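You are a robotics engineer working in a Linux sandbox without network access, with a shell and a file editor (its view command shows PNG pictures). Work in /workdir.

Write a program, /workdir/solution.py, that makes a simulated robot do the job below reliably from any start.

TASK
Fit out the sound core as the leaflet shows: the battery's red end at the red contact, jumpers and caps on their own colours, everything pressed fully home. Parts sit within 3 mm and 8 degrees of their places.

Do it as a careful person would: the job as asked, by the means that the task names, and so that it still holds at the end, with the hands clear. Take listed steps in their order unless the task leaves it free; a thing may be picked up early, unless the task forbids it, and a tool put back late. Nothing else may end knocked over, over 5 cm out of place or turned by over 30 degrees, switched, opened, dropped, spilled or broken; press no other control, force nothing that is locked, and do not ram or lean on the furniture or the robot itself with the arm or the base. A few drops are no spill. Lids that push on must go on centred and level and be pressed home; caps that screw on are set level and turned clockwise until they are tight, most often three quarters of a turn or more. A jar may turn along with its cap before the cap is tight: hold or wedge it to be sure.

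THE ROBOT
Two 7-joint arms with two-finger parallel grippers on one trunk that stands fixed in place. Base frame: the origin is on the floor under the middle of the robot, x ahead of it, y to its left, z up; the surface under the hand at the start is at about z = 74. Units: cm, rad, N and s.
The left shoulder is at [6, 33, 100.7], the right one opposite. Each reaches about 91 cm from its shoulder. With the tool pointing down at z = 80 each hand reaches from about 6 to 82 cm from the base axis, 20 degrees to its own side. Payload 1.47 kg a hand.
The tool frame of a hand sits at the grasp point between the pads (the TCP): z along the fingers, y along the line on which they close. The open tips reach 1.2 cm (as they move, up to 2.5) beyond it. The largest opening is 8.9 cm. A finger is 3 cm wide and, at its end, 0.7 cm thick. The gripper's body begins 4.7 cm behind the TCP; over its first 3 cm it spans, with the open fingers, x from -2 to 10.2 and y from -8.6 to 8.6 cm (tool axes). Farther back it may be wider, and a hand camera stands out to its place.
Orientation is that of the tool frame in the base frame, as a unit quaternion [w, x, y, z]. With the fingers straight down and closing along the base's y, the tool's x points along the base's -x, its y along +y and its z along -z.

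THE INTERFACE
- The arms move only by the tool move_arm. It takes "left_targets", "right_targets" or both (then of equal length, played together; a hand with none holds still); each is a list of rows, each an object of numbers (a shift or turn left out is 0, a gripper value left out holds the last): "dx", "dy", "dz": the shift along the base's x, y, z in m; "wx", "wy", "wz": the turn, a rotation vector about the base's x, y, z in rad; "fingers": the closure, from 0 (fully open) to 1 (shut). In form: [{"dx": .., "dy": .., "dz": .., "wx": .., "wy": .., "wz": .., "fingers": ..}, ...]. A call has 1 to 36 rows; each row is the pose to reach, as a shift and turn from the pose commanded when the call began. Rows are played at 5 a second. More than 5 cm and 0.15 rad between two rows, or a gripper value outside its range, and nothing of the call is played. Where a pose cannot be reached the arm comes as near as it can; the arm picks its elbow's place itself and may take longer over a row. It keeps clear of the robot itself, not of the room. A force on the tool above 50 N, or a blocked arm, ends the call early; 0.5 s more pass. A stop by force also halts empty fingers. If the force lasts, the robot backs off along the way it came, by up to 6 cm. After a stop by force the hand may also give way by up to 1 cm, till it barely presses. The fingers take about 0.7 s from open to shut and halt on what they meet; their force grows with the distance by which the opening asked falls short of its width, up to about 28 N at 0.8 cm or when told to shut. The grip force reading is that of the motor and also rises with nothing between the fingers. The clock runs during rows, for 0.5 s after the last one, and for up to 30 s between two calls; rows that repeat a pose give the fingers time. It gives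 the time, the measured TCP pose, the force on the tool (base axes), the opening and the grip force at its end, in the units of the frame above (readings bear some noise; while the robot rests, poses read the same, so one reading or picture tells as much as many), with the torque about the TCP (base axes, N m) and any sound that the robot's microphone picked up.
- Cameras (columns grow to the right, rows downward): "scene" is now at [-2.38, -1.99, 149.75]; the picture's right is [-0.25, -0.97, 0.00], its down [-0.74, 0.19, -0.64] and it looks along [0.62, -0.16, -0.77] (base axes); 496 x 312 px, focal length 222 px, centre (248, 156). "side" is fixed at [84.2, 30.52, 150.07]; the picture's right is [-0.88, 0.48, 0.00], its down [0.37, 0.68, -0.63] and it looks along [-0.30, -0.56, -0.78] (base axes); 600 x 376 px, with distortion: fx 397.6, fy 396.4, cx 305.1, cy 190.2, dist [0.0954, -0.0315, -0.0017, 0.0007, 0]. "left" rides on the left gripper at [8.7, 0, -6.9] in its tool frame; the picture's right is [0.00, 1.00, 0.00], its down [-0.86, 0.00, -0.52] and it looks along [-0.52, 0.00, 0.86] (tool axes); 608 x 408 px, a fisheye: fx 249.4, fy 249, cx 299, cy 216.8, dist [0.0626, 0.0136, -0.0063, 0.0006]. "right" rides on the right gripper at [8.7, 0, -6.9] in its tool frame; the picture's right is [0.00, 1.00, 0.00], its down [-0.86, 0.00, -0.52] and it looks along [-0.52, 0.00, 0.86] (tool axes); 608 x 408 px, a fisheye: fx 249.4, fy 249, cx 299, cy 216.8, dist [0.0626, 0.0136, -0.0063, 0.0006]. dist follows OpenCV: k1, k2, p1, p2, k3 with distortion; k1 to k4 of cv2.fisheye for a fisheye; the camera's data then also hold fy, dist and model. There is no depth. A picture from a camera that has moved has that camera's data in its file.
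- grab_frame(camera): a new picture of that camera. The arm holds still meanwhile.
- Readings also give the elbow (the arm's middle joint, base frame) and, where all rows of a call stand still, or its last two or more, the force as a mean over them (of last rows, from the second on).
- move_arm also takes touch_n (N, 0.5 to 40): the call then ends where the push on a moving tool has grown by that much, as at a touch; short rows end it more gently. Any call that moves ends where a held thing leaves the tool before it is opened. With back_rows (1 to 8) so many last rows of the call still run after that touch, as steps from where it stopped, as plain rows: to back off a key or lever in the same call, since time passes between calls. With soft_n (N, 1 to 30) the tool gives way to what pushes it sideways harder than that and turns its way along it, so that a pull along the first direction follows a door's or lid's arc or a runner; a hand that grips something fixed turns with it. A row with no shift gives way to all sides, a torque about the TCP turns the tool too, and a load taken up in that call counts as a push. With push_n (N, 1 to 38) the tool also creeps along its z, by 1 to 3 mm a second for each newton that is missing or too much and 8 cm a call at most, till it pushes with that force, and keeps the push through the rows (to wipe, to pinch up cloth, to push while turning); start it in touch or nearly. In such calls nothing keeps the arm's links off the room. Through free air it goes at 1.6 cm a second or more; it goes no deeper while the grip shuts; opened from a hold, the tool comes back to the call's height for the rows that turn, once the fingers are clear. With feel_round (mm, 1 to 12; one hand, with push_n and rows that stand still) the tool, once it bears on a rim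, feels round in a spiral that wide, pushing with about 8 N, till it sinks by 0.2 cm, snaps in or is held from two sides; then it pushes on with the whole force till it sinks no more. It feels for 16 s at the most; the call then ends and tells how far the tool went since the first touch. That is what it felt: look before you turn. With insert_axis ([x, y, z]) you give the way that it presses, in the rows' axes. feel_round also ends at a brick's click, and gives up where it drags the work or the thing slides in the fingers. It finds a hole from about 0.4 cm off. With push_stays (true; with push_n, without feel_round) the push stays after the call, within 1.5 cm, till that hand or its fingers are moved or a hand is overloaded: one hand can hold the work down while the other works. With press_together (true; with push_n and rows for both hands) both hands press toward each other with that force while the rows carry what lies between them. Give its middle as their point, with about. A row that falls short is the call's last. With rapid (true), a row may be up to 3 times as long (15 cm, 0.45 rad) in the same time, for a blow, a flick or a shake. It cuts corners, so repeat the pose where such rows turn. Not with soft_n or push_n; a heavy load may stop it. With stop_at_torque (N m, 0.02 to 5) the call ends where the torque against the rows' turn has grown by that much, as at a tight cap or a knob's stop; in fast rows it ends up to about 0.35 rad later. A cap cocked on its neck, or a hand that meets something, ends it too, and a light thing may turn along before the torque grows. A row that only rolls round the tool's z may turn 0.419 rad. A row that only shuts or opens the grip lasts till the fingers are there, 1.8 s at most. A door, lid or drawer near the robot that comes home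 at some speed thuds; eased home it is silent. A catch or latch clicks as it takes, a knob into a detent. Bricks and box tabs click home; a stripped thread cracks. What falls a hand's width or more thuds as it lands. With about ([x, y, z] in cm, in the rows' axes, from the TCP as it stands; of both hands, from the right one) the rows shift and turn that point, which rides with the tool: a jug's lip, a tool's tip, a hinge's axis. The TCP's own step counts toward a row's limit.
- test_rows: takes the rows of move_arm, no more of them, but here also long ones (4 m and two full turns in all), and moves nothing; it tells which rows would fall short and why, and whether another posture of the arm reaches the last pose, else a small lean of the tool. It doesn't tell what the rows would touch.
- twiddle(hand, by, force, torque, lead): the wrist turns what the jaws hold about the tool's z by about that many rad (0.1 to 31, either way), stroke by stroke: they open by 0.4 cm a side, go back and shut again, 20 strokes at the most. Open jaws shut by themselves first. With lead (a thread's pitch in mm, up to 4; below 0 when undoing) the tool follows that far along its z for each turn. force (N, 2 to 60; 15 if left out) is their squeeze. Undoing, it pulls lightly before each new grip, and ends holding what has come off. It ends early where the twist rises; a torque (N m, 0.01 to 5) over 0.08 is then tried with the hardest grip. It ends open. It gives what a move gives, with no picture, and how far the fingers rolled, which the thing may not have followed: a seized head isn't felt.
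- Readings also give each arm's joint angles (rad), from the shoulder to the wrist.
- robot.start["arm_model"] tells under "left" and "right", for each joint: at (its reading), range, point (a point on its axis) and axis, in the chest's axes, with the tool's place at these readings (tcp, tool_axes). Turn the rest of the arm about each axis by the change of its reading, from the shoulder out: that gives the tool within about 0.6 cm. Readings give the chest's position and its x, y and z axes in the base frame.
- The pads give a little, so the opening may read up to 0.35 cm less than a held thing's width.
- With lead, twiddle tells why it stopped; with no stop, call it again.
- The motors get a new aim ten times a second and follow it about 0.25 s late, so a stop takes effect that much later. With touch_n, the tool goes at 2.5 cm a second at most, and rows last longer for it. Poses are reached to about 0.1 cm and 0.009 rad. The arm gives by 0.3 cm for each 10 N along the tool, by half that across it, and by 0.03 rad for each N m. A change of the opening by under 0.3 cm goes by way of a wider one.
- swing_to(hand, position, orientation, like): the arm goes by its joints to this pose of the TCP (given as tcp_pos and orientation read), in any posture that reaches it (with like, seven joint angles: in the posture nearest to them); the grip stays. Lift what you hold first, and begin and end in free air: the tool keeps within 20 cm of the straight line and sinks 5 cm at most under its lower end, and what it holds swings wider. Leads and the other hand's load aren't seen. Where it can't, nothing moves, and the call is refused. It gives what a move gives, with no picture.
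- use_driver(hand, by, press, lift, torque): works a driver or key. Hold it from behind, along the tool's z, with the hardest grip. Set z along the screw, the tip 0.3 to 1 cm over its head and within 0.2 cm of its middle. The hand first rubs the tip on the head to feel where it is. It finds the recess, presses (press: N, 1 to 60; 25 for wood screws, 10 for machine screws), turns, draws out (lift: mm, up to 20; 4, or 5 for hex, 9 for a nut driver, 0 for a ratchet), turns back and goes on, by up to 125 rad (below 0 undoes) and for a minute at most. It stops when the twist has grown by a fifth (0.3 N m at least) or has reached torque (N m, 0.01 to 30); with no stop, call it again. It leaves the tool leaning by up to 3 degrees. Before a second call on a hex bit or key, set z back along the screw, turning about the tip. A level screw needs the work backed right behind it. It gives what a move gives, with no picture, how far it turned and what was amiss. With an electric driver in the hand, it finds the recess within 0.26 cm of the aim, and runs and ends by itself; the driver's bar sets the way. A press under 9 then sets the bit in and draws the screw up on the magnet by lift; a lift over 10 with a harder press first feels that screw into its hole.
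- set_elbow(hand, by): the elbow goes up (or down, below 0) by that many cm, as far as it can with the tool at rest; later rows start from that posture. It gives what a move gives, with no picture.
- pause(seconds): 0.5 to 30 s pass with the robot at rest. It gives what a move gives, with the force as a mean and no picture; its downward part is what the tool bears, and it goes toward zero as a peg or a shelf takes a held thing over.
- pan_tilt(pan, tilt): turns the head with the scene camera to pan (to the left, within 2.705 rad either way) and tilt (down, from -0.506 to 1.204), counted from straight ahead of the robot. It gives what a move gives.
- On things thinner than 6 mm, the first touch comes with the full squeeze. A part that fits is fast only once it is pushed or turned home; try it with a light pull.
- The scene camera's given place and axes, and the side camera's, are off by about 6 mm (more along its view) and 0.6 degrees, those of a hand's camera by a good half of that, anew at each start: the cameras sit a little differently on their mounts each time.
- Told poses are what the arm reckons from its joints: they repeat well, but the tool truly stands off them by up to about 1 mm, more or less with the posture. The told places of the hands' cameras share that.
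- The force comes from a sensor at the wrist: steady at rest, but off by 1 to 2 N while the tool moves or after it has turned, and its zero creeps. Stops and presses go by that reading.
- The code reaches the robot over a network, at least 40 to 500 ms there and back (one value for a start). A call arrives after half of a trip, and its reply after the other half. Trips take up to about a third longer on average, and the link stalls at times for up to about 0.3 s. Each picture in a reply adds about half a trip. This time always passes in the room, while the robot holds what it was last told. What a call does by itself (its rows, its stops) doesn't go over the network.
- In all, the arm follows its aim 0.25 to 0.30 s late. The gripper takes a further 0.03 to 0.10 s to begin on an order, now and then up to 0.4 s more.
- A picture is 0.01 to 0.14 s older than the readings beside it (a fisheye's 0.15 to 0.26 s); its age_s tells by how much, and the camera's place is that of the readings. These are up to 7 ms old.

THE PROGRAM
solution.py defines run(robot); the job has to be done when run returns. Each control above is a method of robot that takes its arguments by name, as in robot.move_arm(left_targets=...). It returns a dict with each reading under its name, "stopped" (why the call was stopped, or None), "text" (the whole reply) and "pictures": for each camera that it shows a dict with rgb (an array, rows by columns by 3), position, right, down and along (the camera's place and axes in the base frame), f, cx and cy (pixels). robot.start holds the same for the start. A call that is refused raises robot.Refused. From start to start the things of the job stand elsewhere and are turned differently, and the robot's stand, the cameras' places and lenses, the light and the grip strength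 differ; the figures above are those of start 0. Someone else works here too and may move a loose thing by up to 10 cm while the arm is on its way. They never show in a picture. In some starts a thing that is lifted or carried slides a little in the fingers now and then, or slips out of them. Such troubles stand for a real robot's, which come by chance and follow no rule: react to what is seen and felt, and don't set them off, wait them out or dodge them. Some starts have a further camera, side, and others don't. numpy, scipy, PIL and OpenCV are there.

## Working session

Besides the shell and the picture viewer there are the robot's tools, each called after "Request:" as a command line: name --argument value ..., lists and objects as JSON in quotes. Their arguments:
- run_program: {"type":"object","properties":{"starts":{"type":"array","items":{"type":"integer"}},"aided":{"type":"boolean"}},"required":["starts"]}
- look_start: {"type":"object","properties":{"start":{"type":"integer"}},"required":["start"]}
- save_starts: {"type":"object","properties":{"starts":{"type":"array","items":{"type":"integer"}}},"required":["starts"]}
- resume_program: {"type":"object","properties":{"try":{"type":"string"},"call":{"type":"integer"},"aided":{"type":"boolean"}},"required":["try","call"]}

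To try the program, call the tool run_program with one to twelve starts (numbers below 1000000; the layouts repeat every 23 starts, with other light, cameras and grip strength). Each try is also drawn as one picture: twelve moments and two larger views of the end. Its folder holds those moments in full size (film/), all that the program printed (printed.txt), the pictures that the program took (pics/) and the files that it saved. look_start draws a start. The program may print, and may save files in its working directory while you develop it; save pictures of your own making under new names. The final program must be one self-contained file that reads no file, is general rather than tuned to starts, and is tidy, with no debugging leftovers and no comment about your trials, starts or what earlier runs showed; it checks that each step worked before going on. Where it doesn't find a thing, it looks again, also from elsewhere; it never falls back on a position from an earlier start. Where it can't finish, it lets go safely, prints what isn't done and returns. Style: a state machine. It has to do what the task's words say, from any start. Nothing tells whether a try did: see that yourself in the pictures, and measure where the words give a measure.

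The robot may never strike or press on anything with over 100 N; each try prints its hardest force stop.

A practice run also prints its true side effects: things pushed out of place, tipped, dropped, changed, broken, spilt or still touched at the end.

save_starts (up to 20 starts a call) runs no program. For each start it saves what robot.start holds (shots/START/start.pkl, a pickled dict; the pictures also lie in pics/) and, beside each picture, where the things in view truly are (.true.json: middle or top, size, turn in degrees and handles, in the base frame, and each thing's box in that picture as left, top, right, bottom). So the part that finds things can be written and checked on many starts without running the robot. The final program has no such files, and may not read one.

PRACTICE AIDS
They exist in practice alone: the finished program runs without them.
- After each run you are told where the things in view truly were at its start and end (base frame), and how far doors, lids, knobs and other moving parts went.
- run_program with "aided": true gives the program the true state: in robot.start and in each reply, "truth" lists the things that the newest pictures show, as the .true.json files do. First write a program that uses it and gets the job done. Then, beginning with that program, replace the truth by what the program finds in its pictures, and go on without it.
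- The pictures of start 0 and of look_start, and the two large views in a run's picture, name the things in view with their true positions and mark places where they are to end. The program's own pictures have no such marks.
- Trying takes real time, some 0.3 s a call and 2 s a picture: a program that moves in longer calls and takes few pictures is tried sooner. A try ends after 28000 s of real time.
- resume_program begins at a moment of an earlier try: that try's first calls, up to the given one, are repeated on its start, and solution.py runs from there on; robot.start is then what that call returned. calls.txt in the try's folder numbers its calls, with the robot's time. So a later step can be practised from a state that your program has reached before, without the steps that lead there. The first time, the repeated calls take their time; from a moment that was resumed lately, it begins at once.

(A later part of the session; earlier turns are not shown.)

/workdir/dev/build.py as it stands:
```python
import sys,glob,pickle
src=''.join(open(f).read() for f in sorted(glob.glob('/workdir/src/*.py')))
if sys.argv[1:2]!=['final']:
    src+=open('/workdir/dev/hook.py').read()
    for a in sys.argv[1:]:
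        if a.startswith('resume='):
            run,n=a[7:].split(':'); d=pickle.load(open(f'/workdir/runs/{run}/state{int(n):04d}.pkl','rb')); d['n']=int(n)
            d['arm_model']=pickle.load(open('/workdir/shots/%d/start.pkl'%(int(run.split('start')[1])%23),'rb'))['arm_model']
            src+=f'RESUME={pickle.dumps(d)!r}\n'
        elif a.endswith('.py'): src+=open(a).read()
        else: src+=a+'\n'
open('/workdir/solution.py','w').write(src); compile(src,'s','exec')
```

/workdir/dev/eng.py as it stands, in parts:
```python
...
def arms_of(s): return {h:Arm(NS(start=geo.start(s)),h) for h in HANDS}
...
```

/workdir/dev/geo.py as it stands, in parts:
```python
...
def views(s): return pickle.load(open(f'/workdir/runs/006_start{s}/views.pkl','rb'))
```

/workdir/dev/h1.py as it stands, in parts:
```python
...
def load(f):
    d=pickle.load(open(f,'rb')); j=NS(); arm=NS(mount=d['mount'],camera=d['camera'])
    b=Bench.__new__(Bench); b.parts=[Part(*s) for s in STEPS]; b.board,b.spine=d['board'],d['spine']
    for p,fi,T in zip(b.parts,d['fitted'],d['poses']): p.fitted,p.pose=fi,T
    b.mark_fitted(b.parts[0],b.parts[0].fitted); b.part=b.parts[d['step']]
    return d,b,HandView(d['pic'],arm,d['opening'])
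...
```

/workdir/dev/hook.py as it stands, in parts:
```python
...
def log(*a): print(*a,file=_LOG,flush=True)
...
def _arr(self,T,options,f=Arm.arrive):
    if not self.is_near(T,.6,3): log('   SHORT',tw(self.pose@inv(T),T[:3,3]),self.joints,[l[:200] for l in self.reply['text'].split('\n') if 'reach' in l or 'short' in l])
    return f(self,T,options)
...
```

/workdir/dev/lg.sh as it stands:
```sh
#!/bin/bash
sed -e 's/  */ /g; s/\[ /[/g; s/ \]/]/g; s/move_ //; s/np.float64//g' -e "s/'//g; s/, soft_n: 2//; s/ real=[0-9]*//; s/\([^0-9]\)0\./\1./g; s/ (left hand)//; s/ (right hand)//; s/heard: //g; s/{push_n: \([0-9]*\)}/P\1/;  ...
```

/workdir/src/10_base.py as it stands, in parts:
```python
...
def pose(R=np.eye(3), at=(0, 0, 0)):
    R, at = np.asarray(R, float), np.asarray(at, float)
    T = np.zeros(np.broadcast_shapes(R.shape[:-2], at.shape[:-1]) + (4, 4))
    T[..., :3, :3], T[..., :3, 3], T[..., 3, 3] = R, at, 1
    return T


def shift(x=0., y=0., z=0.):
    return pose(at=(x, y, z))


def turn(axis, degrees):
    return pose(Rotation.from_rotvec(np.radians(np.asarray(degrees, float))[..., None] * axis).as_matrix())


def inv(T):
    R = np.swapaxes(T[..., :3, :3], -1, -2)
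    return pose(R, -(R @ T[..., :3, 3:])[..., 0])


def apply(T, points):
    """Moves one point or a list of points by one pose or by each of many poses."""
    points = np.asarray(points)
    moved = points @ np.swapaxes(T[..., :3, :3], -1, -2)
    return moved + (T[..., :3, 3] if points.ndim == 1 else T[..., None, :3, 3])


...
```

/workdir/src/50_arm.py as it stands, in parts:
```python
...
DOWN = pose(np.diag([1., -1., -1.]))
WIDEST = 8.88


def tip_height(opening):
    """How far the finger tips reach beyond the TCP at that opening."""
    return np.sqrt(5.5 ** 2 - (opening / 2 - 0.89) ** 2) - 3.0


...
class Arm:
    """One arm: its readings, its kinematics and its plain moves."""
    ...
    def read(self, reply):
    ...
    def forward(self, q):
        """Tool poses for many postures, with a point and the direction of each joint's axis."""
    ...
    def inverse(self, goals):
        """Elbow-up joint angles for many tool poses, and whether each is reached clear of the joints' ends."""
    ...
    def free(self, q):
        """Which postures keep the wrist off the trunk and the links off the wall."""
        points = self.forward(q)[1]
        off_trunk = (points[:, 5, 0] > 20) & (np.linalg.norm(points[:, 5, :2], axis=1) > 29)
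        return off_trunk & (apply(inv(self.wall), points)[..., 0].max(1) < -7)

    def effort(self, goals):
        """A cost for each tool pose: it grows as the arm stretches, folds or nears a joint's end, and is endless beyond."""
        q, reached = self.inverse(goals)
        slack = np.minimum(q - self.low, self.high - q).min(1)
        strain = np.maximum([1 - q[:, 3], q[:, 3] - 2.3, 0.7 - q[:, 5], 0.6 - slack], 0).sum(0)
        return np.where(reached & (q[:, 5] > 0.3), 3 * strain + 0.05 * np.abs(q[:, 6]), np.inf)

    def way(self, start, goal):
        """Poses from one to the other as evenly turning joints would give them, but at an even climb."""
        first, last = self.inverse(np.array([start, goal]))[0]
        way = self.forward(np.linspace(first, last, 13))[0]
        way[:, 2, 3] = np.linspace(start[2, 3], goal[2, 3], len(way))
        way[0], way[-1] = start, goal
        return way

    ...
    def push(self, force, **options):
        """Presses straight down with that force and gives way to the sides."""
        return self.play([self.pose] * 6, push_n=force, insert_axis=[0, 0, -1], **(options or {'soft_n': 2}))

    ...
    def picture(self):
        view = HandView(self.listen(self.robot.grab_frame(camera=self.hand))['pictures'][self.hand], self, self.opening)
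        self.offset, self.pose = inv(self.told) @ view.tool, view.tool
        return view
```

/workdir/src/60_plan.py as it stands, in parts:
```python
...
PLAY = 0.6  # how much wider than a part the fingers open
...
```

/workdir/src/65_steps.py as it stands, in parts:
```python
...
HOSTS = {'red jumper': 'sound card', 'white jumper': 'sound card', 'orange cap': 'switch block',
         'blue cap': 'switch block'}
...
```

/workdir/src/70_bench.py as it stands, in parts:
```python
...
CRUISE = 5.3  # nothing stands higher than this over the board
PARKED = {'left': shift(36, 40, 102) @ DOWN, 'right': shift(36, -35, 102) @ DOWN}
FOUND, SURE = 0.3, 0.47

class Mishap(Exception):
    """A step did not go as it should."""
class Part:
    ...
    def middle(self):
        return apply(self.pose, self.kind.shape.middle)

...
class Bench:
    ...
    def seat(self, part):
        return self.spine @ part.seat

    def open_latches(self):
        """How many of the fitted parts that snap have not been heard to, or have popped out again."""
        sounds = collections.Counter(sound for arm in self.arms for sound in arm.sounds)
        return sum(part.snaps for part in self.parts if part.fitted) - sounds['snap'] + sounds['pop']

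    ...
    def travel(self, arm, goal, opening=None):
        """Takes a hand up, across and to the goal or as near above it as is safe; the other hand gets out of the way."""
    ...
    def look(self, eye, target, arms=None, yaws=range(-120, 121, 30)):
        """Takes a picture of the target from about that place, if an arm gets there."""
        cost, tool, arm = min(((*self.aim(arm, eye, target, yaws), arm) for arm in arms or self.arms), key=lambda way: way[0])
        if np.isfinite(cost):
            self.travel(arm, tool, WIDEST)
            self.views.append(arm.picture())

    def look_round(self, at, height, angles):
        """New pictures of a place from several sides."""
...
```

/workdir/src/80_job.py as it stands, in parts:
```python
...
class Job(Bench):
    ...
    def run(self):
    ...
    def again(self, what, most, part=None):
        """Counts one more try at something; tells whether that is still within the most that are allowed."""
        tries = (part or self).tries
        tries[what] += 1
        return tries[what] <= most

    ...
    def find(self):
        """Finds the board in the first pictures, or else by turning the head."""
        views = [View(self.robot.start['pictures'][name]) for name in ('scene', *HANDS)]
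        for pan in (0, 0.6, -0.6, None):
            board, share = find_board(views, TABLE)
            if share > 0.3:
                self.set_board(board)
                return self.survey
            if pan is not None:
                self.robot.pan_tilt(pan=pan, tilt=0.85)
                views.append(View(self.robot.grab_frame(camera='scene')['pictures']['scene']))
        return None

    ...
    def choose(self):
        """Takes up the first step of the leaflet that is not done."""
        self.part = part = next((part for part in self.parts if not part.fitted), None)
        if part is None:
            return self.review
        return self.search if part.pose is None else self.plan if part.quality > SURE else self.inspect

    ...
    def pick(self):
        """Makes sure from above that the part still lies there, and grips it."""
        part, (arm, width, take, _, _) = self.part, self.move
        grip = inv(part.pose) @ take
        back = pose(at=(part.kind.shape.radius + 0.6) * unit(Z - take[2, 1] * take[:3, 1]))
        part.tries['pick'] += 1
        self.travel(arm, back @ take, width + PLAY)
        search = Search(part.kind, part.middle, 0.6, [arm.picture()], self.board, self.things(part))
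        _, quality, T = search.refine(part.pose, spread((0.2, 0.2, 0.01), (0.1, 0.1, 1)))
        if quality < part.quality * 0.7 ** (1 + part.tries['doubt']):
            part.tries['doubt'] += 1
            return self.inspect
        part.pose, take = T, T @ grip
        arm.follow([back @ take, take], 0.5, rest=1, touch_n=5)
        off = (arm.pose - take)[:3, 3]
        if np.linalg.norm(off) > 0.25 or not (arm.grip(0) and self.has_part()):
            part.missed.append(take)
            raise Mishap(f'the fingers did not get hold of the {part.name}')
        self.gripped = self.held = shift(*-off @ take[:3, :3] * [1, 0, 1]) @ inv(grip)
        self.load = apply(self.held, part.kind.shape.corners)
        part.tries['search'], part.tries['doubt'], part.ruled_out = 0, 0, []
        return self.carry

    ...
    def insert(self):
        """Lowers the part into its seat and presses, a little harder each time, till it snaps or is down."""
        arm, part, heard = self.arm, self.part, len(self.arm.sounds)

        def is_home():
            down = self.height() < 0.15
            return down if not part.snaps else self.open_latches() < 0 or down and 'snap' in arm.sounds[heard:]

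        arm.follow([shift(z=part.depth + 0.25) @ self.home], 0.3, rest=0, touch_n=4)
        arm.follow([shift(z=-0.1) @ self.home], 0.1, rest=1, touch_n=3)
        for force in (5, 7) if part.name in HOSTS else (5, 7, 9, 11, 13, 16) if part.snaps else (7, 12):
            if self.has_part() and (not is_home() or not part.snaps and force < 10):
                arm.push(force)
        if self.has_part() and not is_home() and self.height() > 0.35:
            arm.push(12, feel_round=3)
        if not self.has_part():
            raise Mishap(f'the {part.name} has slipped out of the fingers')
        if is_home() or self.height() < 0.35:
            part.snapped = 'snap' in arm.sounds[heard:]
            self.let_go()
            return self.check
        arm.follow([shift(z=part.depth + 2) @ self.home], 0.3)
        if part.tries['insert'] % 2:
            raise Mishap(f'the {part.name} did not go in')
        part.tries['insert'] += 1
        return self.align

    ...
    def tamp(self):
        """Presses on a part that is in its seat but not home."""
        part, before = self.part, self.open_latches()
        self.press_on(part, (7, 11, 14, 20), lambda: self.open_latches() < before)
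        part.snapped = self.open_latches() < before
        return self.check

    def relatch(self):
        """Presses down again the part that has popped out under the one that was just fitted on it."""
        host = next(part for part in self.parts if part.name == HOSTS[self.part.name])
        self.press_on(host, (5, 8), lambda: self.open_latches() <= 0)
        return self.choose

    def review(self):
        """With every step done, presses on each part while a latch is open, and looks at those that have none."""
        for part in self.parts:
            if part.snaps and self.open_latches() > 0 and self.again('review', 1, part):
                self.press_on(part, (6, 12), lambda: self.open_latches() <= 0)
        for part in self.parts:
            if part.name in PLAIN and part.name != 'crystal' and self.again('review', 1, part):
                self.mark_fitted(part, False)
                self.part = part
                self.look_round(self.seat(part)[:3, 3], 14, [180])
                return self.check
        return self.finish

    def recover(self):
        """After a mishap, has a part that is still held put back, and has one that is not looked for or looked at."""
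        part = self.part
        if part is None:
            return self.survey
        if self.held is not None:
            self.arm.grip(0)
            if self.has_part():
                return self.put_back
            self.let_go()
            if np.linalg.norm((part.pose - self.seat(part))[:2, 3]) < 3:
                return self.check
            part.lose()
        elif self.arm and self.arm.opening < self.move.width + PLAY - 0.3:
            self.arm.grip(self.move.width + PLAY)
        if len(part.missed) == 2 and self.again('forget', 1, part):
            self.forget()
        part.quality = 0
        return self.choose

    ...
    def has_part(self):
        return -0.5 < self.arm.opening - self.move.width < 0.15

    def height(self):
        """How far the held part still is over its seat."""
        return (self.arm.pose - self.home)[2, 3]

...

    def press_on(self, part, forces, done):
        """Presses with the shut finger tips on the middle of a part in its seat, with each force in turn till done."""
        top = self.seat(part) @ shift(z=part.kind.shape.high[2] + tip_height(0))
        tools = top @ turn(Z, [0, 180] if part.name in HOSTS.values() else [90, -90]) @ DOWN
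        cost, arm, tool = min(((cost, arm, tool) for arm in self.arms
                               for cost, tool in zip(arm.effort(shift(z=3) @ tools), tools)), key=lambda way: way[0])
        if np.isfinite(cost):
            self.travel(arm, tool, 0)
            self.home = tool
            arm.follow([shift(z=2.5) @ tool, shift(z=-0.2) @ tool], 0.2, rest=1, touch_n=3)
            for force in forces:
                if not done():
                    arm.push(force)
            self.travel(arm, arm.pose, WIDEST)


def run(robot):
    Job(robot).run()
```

```bash
cd /workdir/runs; bash ../dev/lg.sh 017_start4/log.txt | awk '/^plan \[cutoff|^inspect \[cutoff/{p=1} /^insert \[cutoff/{p=0} p' | cut -c1-170; cat > ../dev/st.py <<'E'
import sys,re
for f in sys.argv[1:]:
    out=[];last=None;end=''
    for l in open(f+'/log.txt'):
        m=re.match(r'(\w+) \[(.*?)\] #(\d+)',l)
        if m:
            if m[1] in('plan','pick','carry','align','insert','check','find','survey'): continue
            out.append((m[2][:6].strip()+':' if m[2]!=last else '')+m[1][:6]+'#'+m[3]); last=m[2]
        elif 'MISHAP' in l: out.append('!'+l.strip()[7:40])
        elif 'pop' in l: out.append('POP')
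        elif 'STOP' in l or 'REFUSED' in l or 'Error' in l or 'reach' in l: out.append('!'+re.sub(r'\[.*?\] ','',l.strip())[:70])
        elif l.startswith('END'): end=l.strip()
    print(f,' '.join(out)[:1200],end)
E
python ../dev/st.py 017_start[134]
```

```text
plan [cutoff pin] #225 t=556
 left 1.4 15/0y3 > 15/-0y-90 True
pick [cutoff pin] #225 t=556
 #229 T5 F [.1 . .2] o 2.01 
 #230 G F [. . .1] o .0 
 MISHAP the fingers did not get hold of the cutoff pin
recover [cutoff pin] #230 t=572
 #231 G F [.1 -.1 .2] o 2.01 
inspect [cutoff pin] #231 t=574
 q [-.06]
search [cutoff pin] #240 t=596
 #244 swing {hand: left} F [-.4 . -.1] o 8.87 q [1.25 .38 -.27 1.92 -.51 .77 1.11] > [1.1 .41 . 1.93 -1.02 .74 1.86] 
 q [.52] missing []
plan [cutoff pin] #248 t=613
 right 1.4 0/-0y91 > -0/-0y60 False
pick [cutoff pin] #248 t=613
 #252 T5 F [.1 .2 .2] o 1.95 
 #253 G F [. . .1] o 1.36 
 hover q.55 [-.04 .12 .] [. . -.6]
carry [cutoff pin] #253 t=634
set_down [cutoff pin] #255 t=638
 #256 T4 F [.2 .1 .3] o 1.36 TOUCH
 #257 G F [-.1 .1 .1] o 1.95 
inspect [cutoff pin] #257 t=643
 q [.44] [.02 -8.93 .67] -0/-90y149
plan [cutoff pin] #263 t=654
 left 1.4 60/0y59 > -30/0y-0 False
pick [cutoff pin] #263 t=654
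 #267 T5 F [. . -.2] o 1.95 
 #268 G F [-.1 .1 .] o 1.36 
 hover q.52 [.09 -.02 .] [. . .1]
carry [cutoff pin] #268 t=674
 #271 swing {hand: left} F [.1 -.2 -.4] o 1.36 q [.26 1.04 .83 .9 -.61 1.95 1.21] > [.54 .93 .01 .87 .14 1.82 .65] 
set_down [cutoff pin] #272 t=683
 #273 T4 F [-.8 .5 2.7] o 1.36 
 #274 G F [-.2 .1 .2] o 1.95 
inspect [cutoff pin] #274 t=688
 q [.54] [-.16 -8.97 .97] -0/-0y-1
plan [cutoff pin] #283 t=708
 left 1.4 15/-0y44 > 15/-0y-90 True
pick [cutoff pin] #283 t=708
 #286 T5 F [-.1 .1 .2] o 1.95 
 #287 G F [. . .2] o 1.36 
 hover q.52 [. -.06 .] [. . .]
carry [cutoff pin] #287 t=720
align [cutoff pin] #290 t=728
 #291 T4 F [-.3 . .] o 1.36 
 #292 hold q.28 slide -.03 [-.02 -.01 -.02] true [.02 .08 -.18] 0
 spine a.78 [.08 .11 .02] [.2 .4 -.2]
017_start1 clip:set_do#107 inspec#109 set_do#128 inspec#130 sound:inspec#158 search#163 red ju:set_do#210 inspec#212 orange:tamp#291 POP tamp#303 relatc#314 blue c:relatc#336 :review#412 review#455 review#459 review#463 finish#463 END 465 real=1745 cpu=121
017_start3 clip:set_do#88 inspec#90 orange:tamp#229 POP tamp#248 relatc#267 blue c:relatc#293 light:set_do#323 inspec#325 :review#389 review#393 review#397 review#401 finish#401 END 403 real=1400 cpu=111
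017_start4 sound:set_do#118 inspec#120 switch:set_do#151 inspec#153 white:set_do#196 inspec#198 !the fingers did not get hold of t cutoff:recove#230 inspec#231 search#240 set_do#255 inspec#257 set_do#272 inspec#274 orange:tamp#324 POP tamp#336 relatc#347 :review#446 review#450 review#456 review#460 finish#460 END 462 real=1784 cpu=154
```

```bash
cd /workdir/runs; cat ../dev/pic.py; ls 017_start4/pics | sed -n '1,400p' | awk -F_ '$1>=222 && $1<=250' | tr '\n' ' '; python - <<'E'
import pickle,numpy as np
np.set_printoptions(precision=2,suppress=True)
for n in ('0225','0231','0240','0248'):
    try: d=pickle.load(open(f'017_start4/state{n}.pkl','rb'))
    except Exception as e: continue
    p=d['parts'][8]; print(n,p['pose'] if p['pose'] is None else p['pose'][:3].ravel(),p['quality'],p['missed'] and p['missed'][0][:3].ravel())
E
```

```text
import sys,glob,cv2,numpy as np
# pic.py run out call call ... : the pictures grabbed by those calls
run,out=sys.argv[1:3]; R='/workdir/runs/'+run
g=[int(l.split()[0]) for l in open(R+'/calls.txt') if 'grab_frame' in l]
p=[f for f in sorted(glob.glob(R+'/pics/*.png')) if '/000_' not in f]
ims=[cv2.imread(p[g.index(int(c))]) for c in sys.argv[3:]]
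for im,c in zip(ims,sys.argv[3:]): cv2.putText(im,c,(5,20),0,.7,(0,255,255),2)
ims+=[ims[0]*0]*(len(ims)%2 if len(ims)>1 else 0)
cv2.imwrite(f'/workdir/pics/{out}.png',np.vstack([np.hstack(ims[i:i+2]) for i in range(0,len(ims),2)])); print(len(g),len(p))
224_left.json 224_left.png 227_left.json 227_left.png 239_right.json 239_right.png 244_left.json 244_left.png 247_right.json 247_right.png 0225 [  1.    -0.05  -0.    53.67   0.05   1.     0.   -15.58   0.    -0.
   1.    75.03] 0.5596790115414884 []
0231 [  1.    -0.05  -0.    53.77   0.05   1.     0.   -15.63   0.    -0.
   1.    75.03] 0 [  0.96   0.05   0.26  53.73   0.05  -1.     0.01 -15.63   0.26   0.
  -0.97  78.95]
0240 None -0.06312824912751375 [  0.96   0.05   0.26  53.73   0.05  -1.     0.01 -15.63   0.26   0.
  -0.97  78.95]
0248 [ -1.     0.     0.02  53.81  -0.02   0.    -1.   -19.83  -0.    -1.
  -0.    75.75] 0.5182909964933029 [  0.96   0.05   0.26  53.73   0.05  -1.     0.01 -15.63   0.26   0.
  -0.97  78.95]
```

```bash
cd /workdir/runs; python ../dev/pic.py 017_start4 a 228 240
```

```text
98 98
```

View /workdir/pics/a.png

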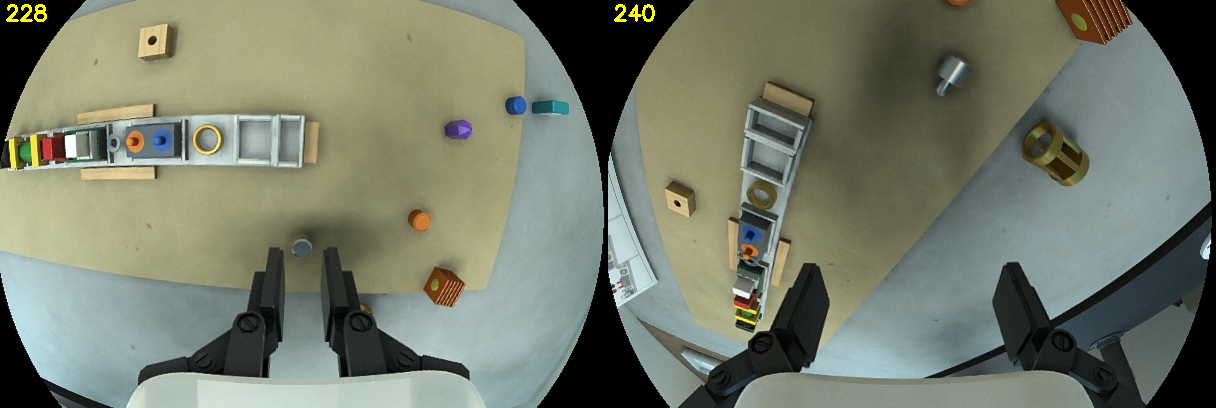

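```bash
cd /workdir/dev; export OMP_NUM_THREADS=1 OPENBLAS_NUM_THREADS=1; cat > t1.py <<'E'
from eng import *
A=arms_of(0); a=A['right']; print(a.low,a.high)
for arm in A.values(): arm.wall=shift(60.8,9.8,75.1)@turn(Z,-90)@shift(58)
for p in [(36,-35,102),(34,-36,120),(32,-36,128),(30,-38,132),(28,-36,135),(34,-38,135),(30,-38,140)]:
    T=shift(*p)@DOWN; q,ok=a.inverse(T[None]); print(p,q[0],ok,a.effort(T[None]),a.forward(q)[1][0,[3,5]].round(0).ravel())
l=A['left']
for p,t in [((42.7,-32.6,82),15),((40,-25,86),0),((50,-25,95),30)]:
    T=shift(*p)@turn(Y,-t)@DOWN; q,ok=l.inverse(T[None]); print(p,q[0],ok,l.effort(T[None]),l.forward(q)[1][0,[3,5]].round(0).ravel())
E
python t1.py; cat k2.py | head -50
```

```text
[-3.054 -2.025 -3.054 -0.052 -3.054 -1.658 -3.054] [3.054 2.059 3.054 3.159 3.054 3.107 3.054]
(36, -35, 102) [-0.067 -0.616  0.     2.437 -0.     1.321 -0.067] [ True] [0.415] [ -7. -32. 128.  28. -34. 127.]
(34, -36, 120) [-0.107 -0.542  0.     1.857 -0.     1.827 -0.107] [ True] [0.005] [ -5. -32. 129.  26. -35. 145.]
(32, -36, 128) [-0.115 -0.441  0.     1.511 -0.     2.072 -0.115] [ True] [0.006] [ -2. -32. 129.  24. -35. 153.]
(30, -38, 132) [-0.206 -0.374  0.     1.3   -0.     2.216 -0.206] [ True] [0.01] [  0. -32. 130.  23. -36. 157.]
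(28, -36, 135) [-0.136 -0.326  0.     1.12  -0.     2.348 -0.136] [ True] [0.007] [  2. -32. 130.  20. -35. 160.]
(34, -38, 135) [-0.177 -0.131  0.     0.94  -0.     2.332 -0.177] [ True] [0.189] [  7. -33. 130.  27. -37. 160.]
(30, -38, 140) [-0.206  0.437  0.     0.55  -0.001  2.957 -0.206] [False] [inf] [ 23. -36. 125.  47. -41. 150.]
(42.7, -32.6, 82) [ 1.13   1.269  0.     0.55  -0.248  1.264  1.193] [False] [inf] [ 19.   6. 104.  34. -25. 103.]
(40, -25, 86) [ 1.041  0.823  0.     1.145 -0.     1.174  1.041] [ True] [0.052] [ 19.  11. 117.  36. -18. 111.]
(50, -25, 95) [ 1.042  0.751  0.     1.136 -0.526  1.036  1.265] [ True] [0.063] [ 18.  12. 119.  36. -18. 115.]
# dry run of travel with a kinematic arm
from eng import *
class Fake:
    Refused=ValueError
    def __init__(s,start): s.start=start; s.sw=0; s.mv=0; s.t=0
def patch(j):
    r=j.robot
    def play(a,poses,opening=None,**o):
        r.mv+=1; r.t+=.2*len(poses)+.8
        for T in poses:
            for _ in range(4):
                (e,),(J,)=a.lack(a.joints[None],T[None]); a.joints=a.joints+J.T@np.linalg.solve(J@J.T+1e-4*np.eye(6),e)
            q=a.joints
            if abs(q[2])>1.1 or q[3]<.4 or q[5]<.2 or abs(q[6])>3 or abs(e).max()>.01: print('  BAD',r.tag,a.hand,q,T[:3,3]); break
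        a.pose=a.told=poses[-1]
        if opening is not None: a.opening=opening
        return True
    def swing(a,T):
        q,ok=a.inverse(T[None]); r.sw+=1; r.t+=6; r.tags.append(r.tag)
        if not ok[0]: print('  swing unreachable',r.tag,q,T[:3,3])
        a.joints=q[0]; a.pose=a.told=T; return True
    Arm.play=play; Arm.swing=swing; Arm.picture=lambda a:None
boot=pickle.load(open('boot.pkl','rb')); cal=pickle.load(open('cal.pkl','rb'))
for s in eval(sys.argv[1]):
    r=Fake(geo.start(s)); r.tags=[]; r.tag='park'; j=Job(r); patch(j); S=cal[s][0]; j.set_board(S); t0=time.time()
    for a in j.arms: a.swing(PARKED[a.hand])
    r.tag='tour'; j.tour(); n=len(j.views); r.tag='cal'
    for arm, side in zip(j.arms[::-1], (-1, 1)):
        at = apply(j.board, [np.clip(apply(inv(j.board), [60, 10 * side, 0])[0], -8, 8), 0, 1])
        for yaw in (-110, -35, 35, 110): j.look(at + 13.5 * Z + 7 * turn(Z, yaw)[:3, 0], at, [arm], [yaw - 15, yaw, yaw + 15])
    n=(n,len(j.views)); B=[[t['kind'],T] for t,T,a,i in boot[s]]
    for p in j.parts: b=[b for b in B if b[0]==p.kind.name][0]; B=[x for x in B if x is not b]; p.pose=b[1]
    out=[]
    for p in j.parts:
        j.part=p; k=p.kind
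        for it in range(4):
            r.tag='insp '+k.name
            if it: j.look_round(p.middle,13.5,(105,255))
            j.plan(); m=j.move
            if m is None: out.append(k.name+' NONE'); break
            r.tag='pick '+k.name; j.travel(m.arm,m.take,m.width+PLAY); m.arm.follow([m.take],.5); j.load=apply(inv(m.take)@p.pose,k.shape.corners)
            r.tag='carry '+k.name; j.travel(m.arm,m.put); m.arm.follow([m.put],.5); j.load=np.empty((0,3))
            T=m.put@inv(m.take)@p.pose
            if m.seats: break
            out.append(k.name); p.pose=k.laid(T,apply(T,k.shape.middle),ground_height(S,apply(T,k.shape.middle)))
        j.mark_fitted(p,True)
    print(s,n,f'{time.time()-t0:.0f}s moves',r.mv,'swings',dict(collections.Counter(r.tags)),'regrips',out,flush=True)
```

```bash
cd /workdir; cat > dev/sub.py <<'E'
def sub(f,a,b):
    f='/workdir/'+f; s=open(f).read(); assert s.count(a)==1,(f,a,s.count(a)); open(f,'w').write(s.replace(a,b))
E
python - <<'E'
import sys; sys.path.insert(0,'dev')
from sub import sub
sub('src/70_bench.py',"PARKED = {'left': shift(36, 40, 102) @ DOWN, 'right': shift(36, -35, 102) @ DOWN}\n","")
sub('src/50_arm.py',"WIDEST = 8.88\n","WIDEST = 8.88\nPARKED = {'left': shift(32, 36, 128) @ DOWN, 'right': shift(32, -36, 128) @ DOWN}\n")
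sub('src/50_arm.py','''        """Which postures keep the wrist off the trunk and the links off the wall."""
        points = self.forward(q)[1]
        off_trunk = (points[:, 5, 0] > 20) & (np.linalg.norm(points[:, 5, :2], axis=1) > 29)
        return off_trunk & (apply(inv(self.wall), points)[..., 0].max(1) < -7)
''','''        """Which postures keep the wrist off the trunk and the other, parked hand, and the links off the wall."""
        points = self.forward(q)[1]
        wrist = points[:, 5]
        off_trunk = (wrist[:, 0] > 20) & (np.linalg.norm(wrist[:, :2], axis=1) > 29)
        off_hand = np.linalg.norm(wrist - PARKED[self.hand][:3, 3] * [1, -1, 1], axis=1) > 20
        return off_trunk & off_hand & (apply(inv(self.wall), points)[..., 0].max(1) < -7)
''')
sub('src/70_bench.py',"""        if np.isfinite(cost):
            self.travel(arm, tool, WIDEST)
            self.views.append(arm.picture())
""","""        if np.isfinite(cost):
            with contextlib.suppress(Mishap):
                self.travel(arm, tool, WIDEST)
                self.views.append(arm.picture())
""")
s=open('src/80_job.py').read()
a=s.index("        def is_home():"); b=s.index("        if not self.has_part():\n            raise Mishap(f'the {part.name} has slipped")
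s=s[:a]+'''        arm.follow([shift(z=part.depth + 0.25) @ self.home], 0.3, rest=0, touch_n=4)
        arm.follow([shift(z=-0.1) @ self.home], 0.1, rest=1, touch_n=3)
        for force in (5, 7, 9, 11, 13, 16) if part.snaps else (7, 12):
            sounds = arm.sounds[heard:]
            if part.snaps:
                home = self.open_latches() < 0 or 'snap' in sounds and ('pop' in sounds or force > 11)
            else:
                home = force > 7 and self.height() < 0.15
            if home or not self.has_part():
                break
            arm.push(force)
        if self.has_part() and 'snap' not in arm.sounds[heard:] and self.height() > 0.35:
            arm.push(12, feel_round=3)
        part.snapped = 'snap' in arm.sounds[heard:]
'''+s[b:]
s=s.replace('''        if is_home() or self.height() < 0.35:
            part.snapped = 'snap' in arm.sounds[heard:]
''','''        if part.snapped or self.height() < 0.35:
''')
s=s.replace('''presses, a little harder each time, till it snaps or is down."""
        arm, part, heard = self.arm, self.part, len(self.arm.sounds)

''','''presses, a little harder each time, till it snaps or is down."""
        arm, part, heard = self.arm, self.part, len(self.arm.sounds)
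''')
open('src/80_job.py','w').write(s)
sub('src/80_job.py','''        part, before = self.part, self.open_latches()
        self.press_on(part, (7, 11, 14, 20), lambda: self.open_latches() < before)
        part.snapped = self.open_latches() < before
        return self.check
''','''        self.part.snapped = self.press_on(self.part, (7, 11, 14, 18))
        return self.check
''')
sub('src/80_job.py','''        """Presses down again the part that has popped out under the one that was just fitted on it."""
        host = next(part for part in self.parts if part.name == HOSTS[self.part.name])
        self.press_on(host, (5, 8), lambda: self.open_latches() <= 0)
        return self.choose
''','''        """Presses down again a part that has popped out under the one just fitted on it: its far end, then its middle."""
        host = next(part for part in self.parts if part.name == HOSTS[self.part.name])
        for aside in (host.seat[0, 3] - self.part.seat[0, 3], 0):
            if self.open_latches() > 0:
                self.press_on(host, (4, 7), aside)
        return self.choose
''')
sub('src/80_job.py','''            if part.snaps and self.open_latches() > 0 and self.again('review', 1, part):
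                self.press_on(part, (6, 12), lambda: self.open_latches() <= 0)
''','''            if part.snaps and self.open_latches() > 0 and self.again('review', 2, part):
                self.press_on(part, (5, 8, 11, 14)[:part.tries['review'] + 2])
''')
sub('src/80_job.py','''        """With every step done, presses on each part while a latch is open, and looks at those that have none."""
        for part in self.parts:
''','''        """With every step done, presses on each part while a latch is open, and looks at those that have none."""
        for part in 2 * sorted(self.parts, key=lambda part: (part.snapped, part.name not in (*HOSTS, *HOSTS.values()))):
''')
s=open('src/80_job.py').read()
a=s.index("    def press_on("); b=s.index("\n\ndef run(robot)")
s=s[:a]+'''    def press_on(self, part, forces, aside=0):
        """Presses with the shut finger tips on a part in its seat, with each force in turn; tells whether a snap came."""
        top = self.seat(part) @ shift(aside, 0, part.kind.shape.high[2] + tip_height(0))
        tools = top @ turn(Z, [0, 180] if part.name in HOSTS.values() and not aside else [90, -90]) @ DOWN
        cost, arm, tool = min(((cost, arm, tool) for arm in self.arms
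                               for cost, tool in zip(arm.effort(shift(z=3) @ tools), tools)), key=lambda way: way[0])
        heard = len(arm.sounds)
        if np.isfinite(cost):
            self.travel(arm, tool, 0)
            self.home = tool
            arm.follow([shift(z=1.8) @ tool, shift(z=-0.2) @ tool], 0.2, rest=1, touch_n=3)
            for force in forces:
                if 'snap' not in arm.sounds[heard:]:
                    arm.push(force)
            self.travel(arm, arm.pose)
        return 'snap' in arm.sounds[heard:]
'''+s[b:]
open('src/80_job.py','w').write(s)
sub('src/80_job.py','''            part.missed.append(take)
            raise Mishap(f'the fingers''','''            raise Mishap(f'the fingers''')
sub('src/80_job.py','''            return self.survey
        if self.held is not None:
''','''            return self.survey
        if self.move:
            part.missed.append(self.move.take)
        if self.held is not None:
''')
sub('src/80_job.py',"elif self.arm and self.arm.opening < self.move.width + PLAY - 0.3:","elif self.move and self.move.arm is self.arm and self.arm.opening < self.move.width:")
sub('src/80_job.py',"""        self.part = part = next((part for part in self.parts if not part.fitted), None)
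""","""        self.part = part = next((part for part in self.parts if not part.fitted), None)
        self.move = None
""")
E
cat > dev/exp4.py <<'E'
# watch the standing pin while it is gripped
_follow=Arm.follow; _grip=Arm.grip
def _tr(a,tag):
    a.picture(); log('  PIN',tag,a.pose[:3,3],a.opening,[(t['centre'],t['tilt']) for t in a.robot.last.get('truth',[]) if 'pin' in t['name']])
def follow(a,c,step=4.8,opening=None,rest=3,**o):
    r=_follow(a,c,step,opening,rest,**o)
    if o.get('touch_n')==5: _tr(a,'down')
    return r
def grip(a,o):
    r=_grip(a,o); _tr(a,'grip'); 
    for pan in(-1.2,0,1.2): a.robot.r.pan_tilt(pan=pan,tilt=-.1); a.robot.r.grab_frame(camera='scene')
    raise SystemError
Arm.follow=follow; Arm.grip=grip
E
sed -n '222,229p' runs/017_start4/calls.txt; python dev/build.py resume=017_start4:225 dev/exp4.py; cd dev; OMP_NUM_THREADS=1 python k2.py "SURVEYED[:5]"
```

```text
222 552.4 s move_arm
223 553.9 s move_arm
224 555.6 s move_arm
225 555.9 s grab_frame
226 562.7 s move_arm
227 567.3 s move_arm
228 567.6 s grab_frame
229 570.8 s move_arm
  swing unreachable pick clip [[ 1.007  0.291  0.     2.191 -1.818  0.715  2.384]] [45.041  9.822 87.865]
0 (12, 20) 24s moves 126 swings {'park': 2, 'cal': 1, 'carry battery': 1, 'pick clip': 1, 'carry clip': 1} regrips []
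1 (12, 20) 44s moves 162 swings {'park': 2, 'cal': 1, 'pick battery': 1, 'carry red jumper': 1, 'pick orange cap': 1} regrips ['clip', 'clip', 'red jumper']
2 (12, 20) 19s moves 122 swings {'park': 2, 'cal': 1, 'pick clip': 1} regrips []
3 (12, 20) 40s moves 158 swings {'park': 2, 'cal': 1, 'pick switch block': 1, 'pick red jumper': 1, 'pick cage': 1} regrips ['clip', 'clip', 'light module']
  swing unreachable pick cage [[ 1.236  0.601  0.     1.725 -1.345  1.014  2.18 ]] [ 42.196 -20.872  87.932]
4 (12, 20) 50s moves 158 swings {'park': 2, 'cal': 1, 'pick battery': 1, 'pick white jumper': 1, 'pick cage': 1, 'carry cage': 1} regrips ['sound card', 'switch block', 'white jumper']
```

Request:
resume_program --try "017_start4" --call 224 --aided true

```text
start 4: the program ran to its end; ended at 582 s after 13 calls; force stops 0; side effects: none; picture: runs/018_start4/film.png
truly, at the start (base frame, cm): speaker middle [52.4, 5.7, 76.4], turned -72.0 degrees; lens block middle [66.9, -37.7, 75.3], turned -172.0 degrees; copper light module middle [50.1, -27.9, 76.3], turned -104.0 degrees; purple crystal middle [62.8, -26.5, 76.4], turned -15.0 degrees; crystal cage middle [45.2, -20.8, 75.4], turned -88.0 degrees; green battery middle [48.5, 9.6, 75.9], turned -174.0 degrees; battery clip middle [72.5, 37.9, 75.1], turned 95.0 degrees; battery clip middle [54.6, 33.2, 76.2], turned 112.0 degrees; sound card middle [75.0, 17.1, 75.4], turned 110.0 degrees; red jumper middle [72.7, 10.6, 76.1], turned -20.0 degrees; white jumper middle [74.8, 8.0, 74.6], turned 55.0 degrees; cutoff pin middle [53.7, -15.6, 76.1], turned 171.0 degrees; switch block middle [74.7, -1.6, 75.6], turned -70.0 degrees; orange button cap middle [55.7, -24.5, 75.7], turned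 61.0 degrees; blue button cap middle [65.9, -32.6, 75.7], turned 110.0 degrees; core spine middle [60.8, -0.2, 76.2], turned -90.0 degrees
truly, at the end (base frame, cm): speaker middle [60.9, 13.5, 77.0], turned -90.0 degrees; lens block middle [66.9, -37.7, 75.3], turned -172.0 degrees; copper light module middle [50.1, -27.9, 76.3], turned -104.0 degrees; purple crystal middle [62.8, -26.5, 76.4], turned -15.0 degrees; crystal cage middle [45.2, -20.8, 75.4], turned -88.0 degrees; green battery middle [60.9, 8.9, 76.6], turned -90.0 degrees; battery clip middle [60.9, 7.0, 76.8], turned 89.0 degrees; battery clip middle [60.9, 10.8, 76.8], turned 89.0 degrees; sound card middle [60.9, 2.3, 76.7], turned -90.0 degrees; red jumper middle [60.9, 3.7, 78.0], turned -91.0 degrees; white jumper middle [60.9, 0.9, 78.0], turned 90.0 degrees; cutoff pin middle [53.8, -20.8, 75.8], turned -180.0 degrees; switch block middle [60.8, -4.9, 76.9], turned -90.0 degrees; orange button cap middle [55.7, -24.5, 75.7], turned 61.0 degrees; blue button cap middle [65.9, -32.6, 75.7], turned 110.0 degrees; core spine middle [60.9, -0.3, 76.2], turned -90.0 degrees
Traceback (most recent call last):
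  File "solution.py", line 1802, in run
    try: j.run()
         ~~~~~^^
  File "solution.py", line 1344, in run
    state = state()
  File "solution.py", line 1793, in g
    try: nxt=state()
             ~~~~~^^
  File "solution.py", line 1462, in pick
    if np.linalg.norm(off) > 0.25 or not (arm.grip(0) and self.has_part()):
                                          ~~~~~~~~^^^
  File "solution.py", line 1817, in grip
    raise SystemError
SystemError
```

```bash
cd /workdir/runs; bash ../dev/lg.sh 018_start4/log.txt | head -12 | cut -c1-200; ls 018_start4/pics/*.png; python - <<'E'
import cv2,glob,numpy as np
f=sorted(glob.glob('018_start4/pics/*.png'))
L=[cv2.imread(x)[130:330,200:400] for x in f if 'left' in x]; S=[cv2.imread(x) for x in f if 'scene' in x][-3:]
a=np.hstack([cv2.resize(x,(372,372)) for x in L[-3:]]); b=np.hstack([cv2.resize(x,(372,234)) for x in S])
cv2.imwrite('../pics/a.png',np.vstack([a,b]))
E
```

```text
/workdir/runs/018_start4 None
plan [cutoff pin] #225 t=556
 left 1.4 15/0y3 > 15/-0y-90 True
pick [cutoff pin] #225 t=556
 #229 T5 F [-.1 .1 .2] o 1.95 
 PIN down [53.68 -15.69 78.94] 1.95 [([53.8, -20.8, 75.8], 90), ([60.9, -.3, 76.2], 0)]
 #231 G F [.1 . .1] o .0 
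 PIN grip [53.74 -15.68 78.98] .0 [([53.8, -20.8, 75.8], 90), ([60.9, -.3, 76.2], 0)]
Traceback (most recent call last):
 File "solution.py", line 1802, in run
 try: j.run()
 ~~~~~^^
018_start4/pics/266_left.png
018_start4/pics/269_left.png
018_start4/pics/271_left.png
018_start4/pics/273_scene.png
018_start4/pics/275_scene.png
018_start4/pics/277_scene.png
```

View /workdir/pics/a.png

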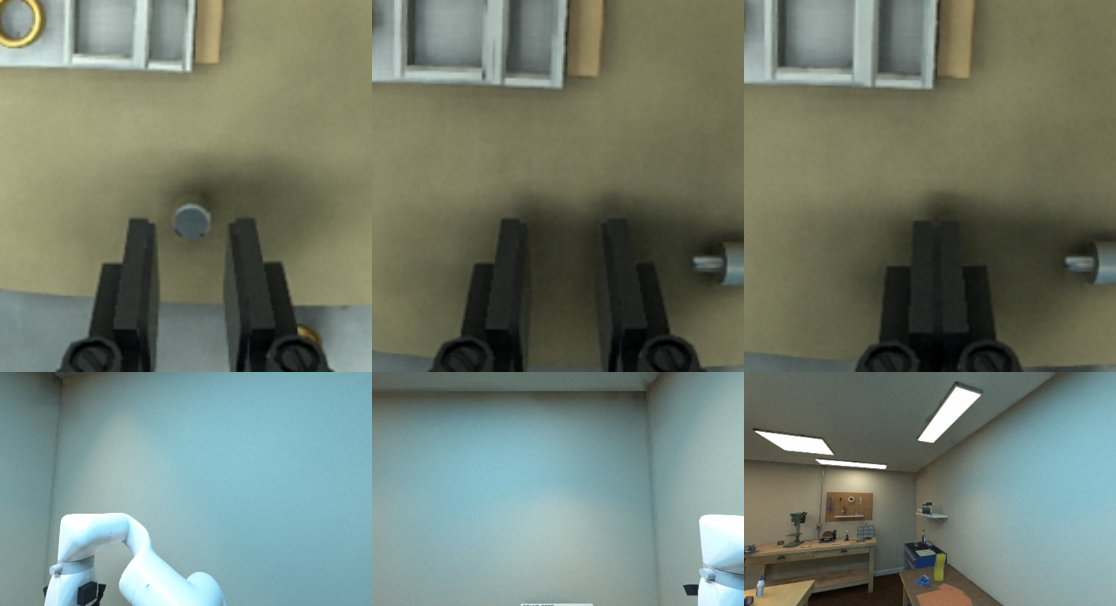

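```bash
cd /workdir; sed -i "s/if not self.is_near(T,.6,3): log/if not self.is_near(T,1.6,3): log/" dev/hook.py; python dev/build.py
```

```text
(no output)
```

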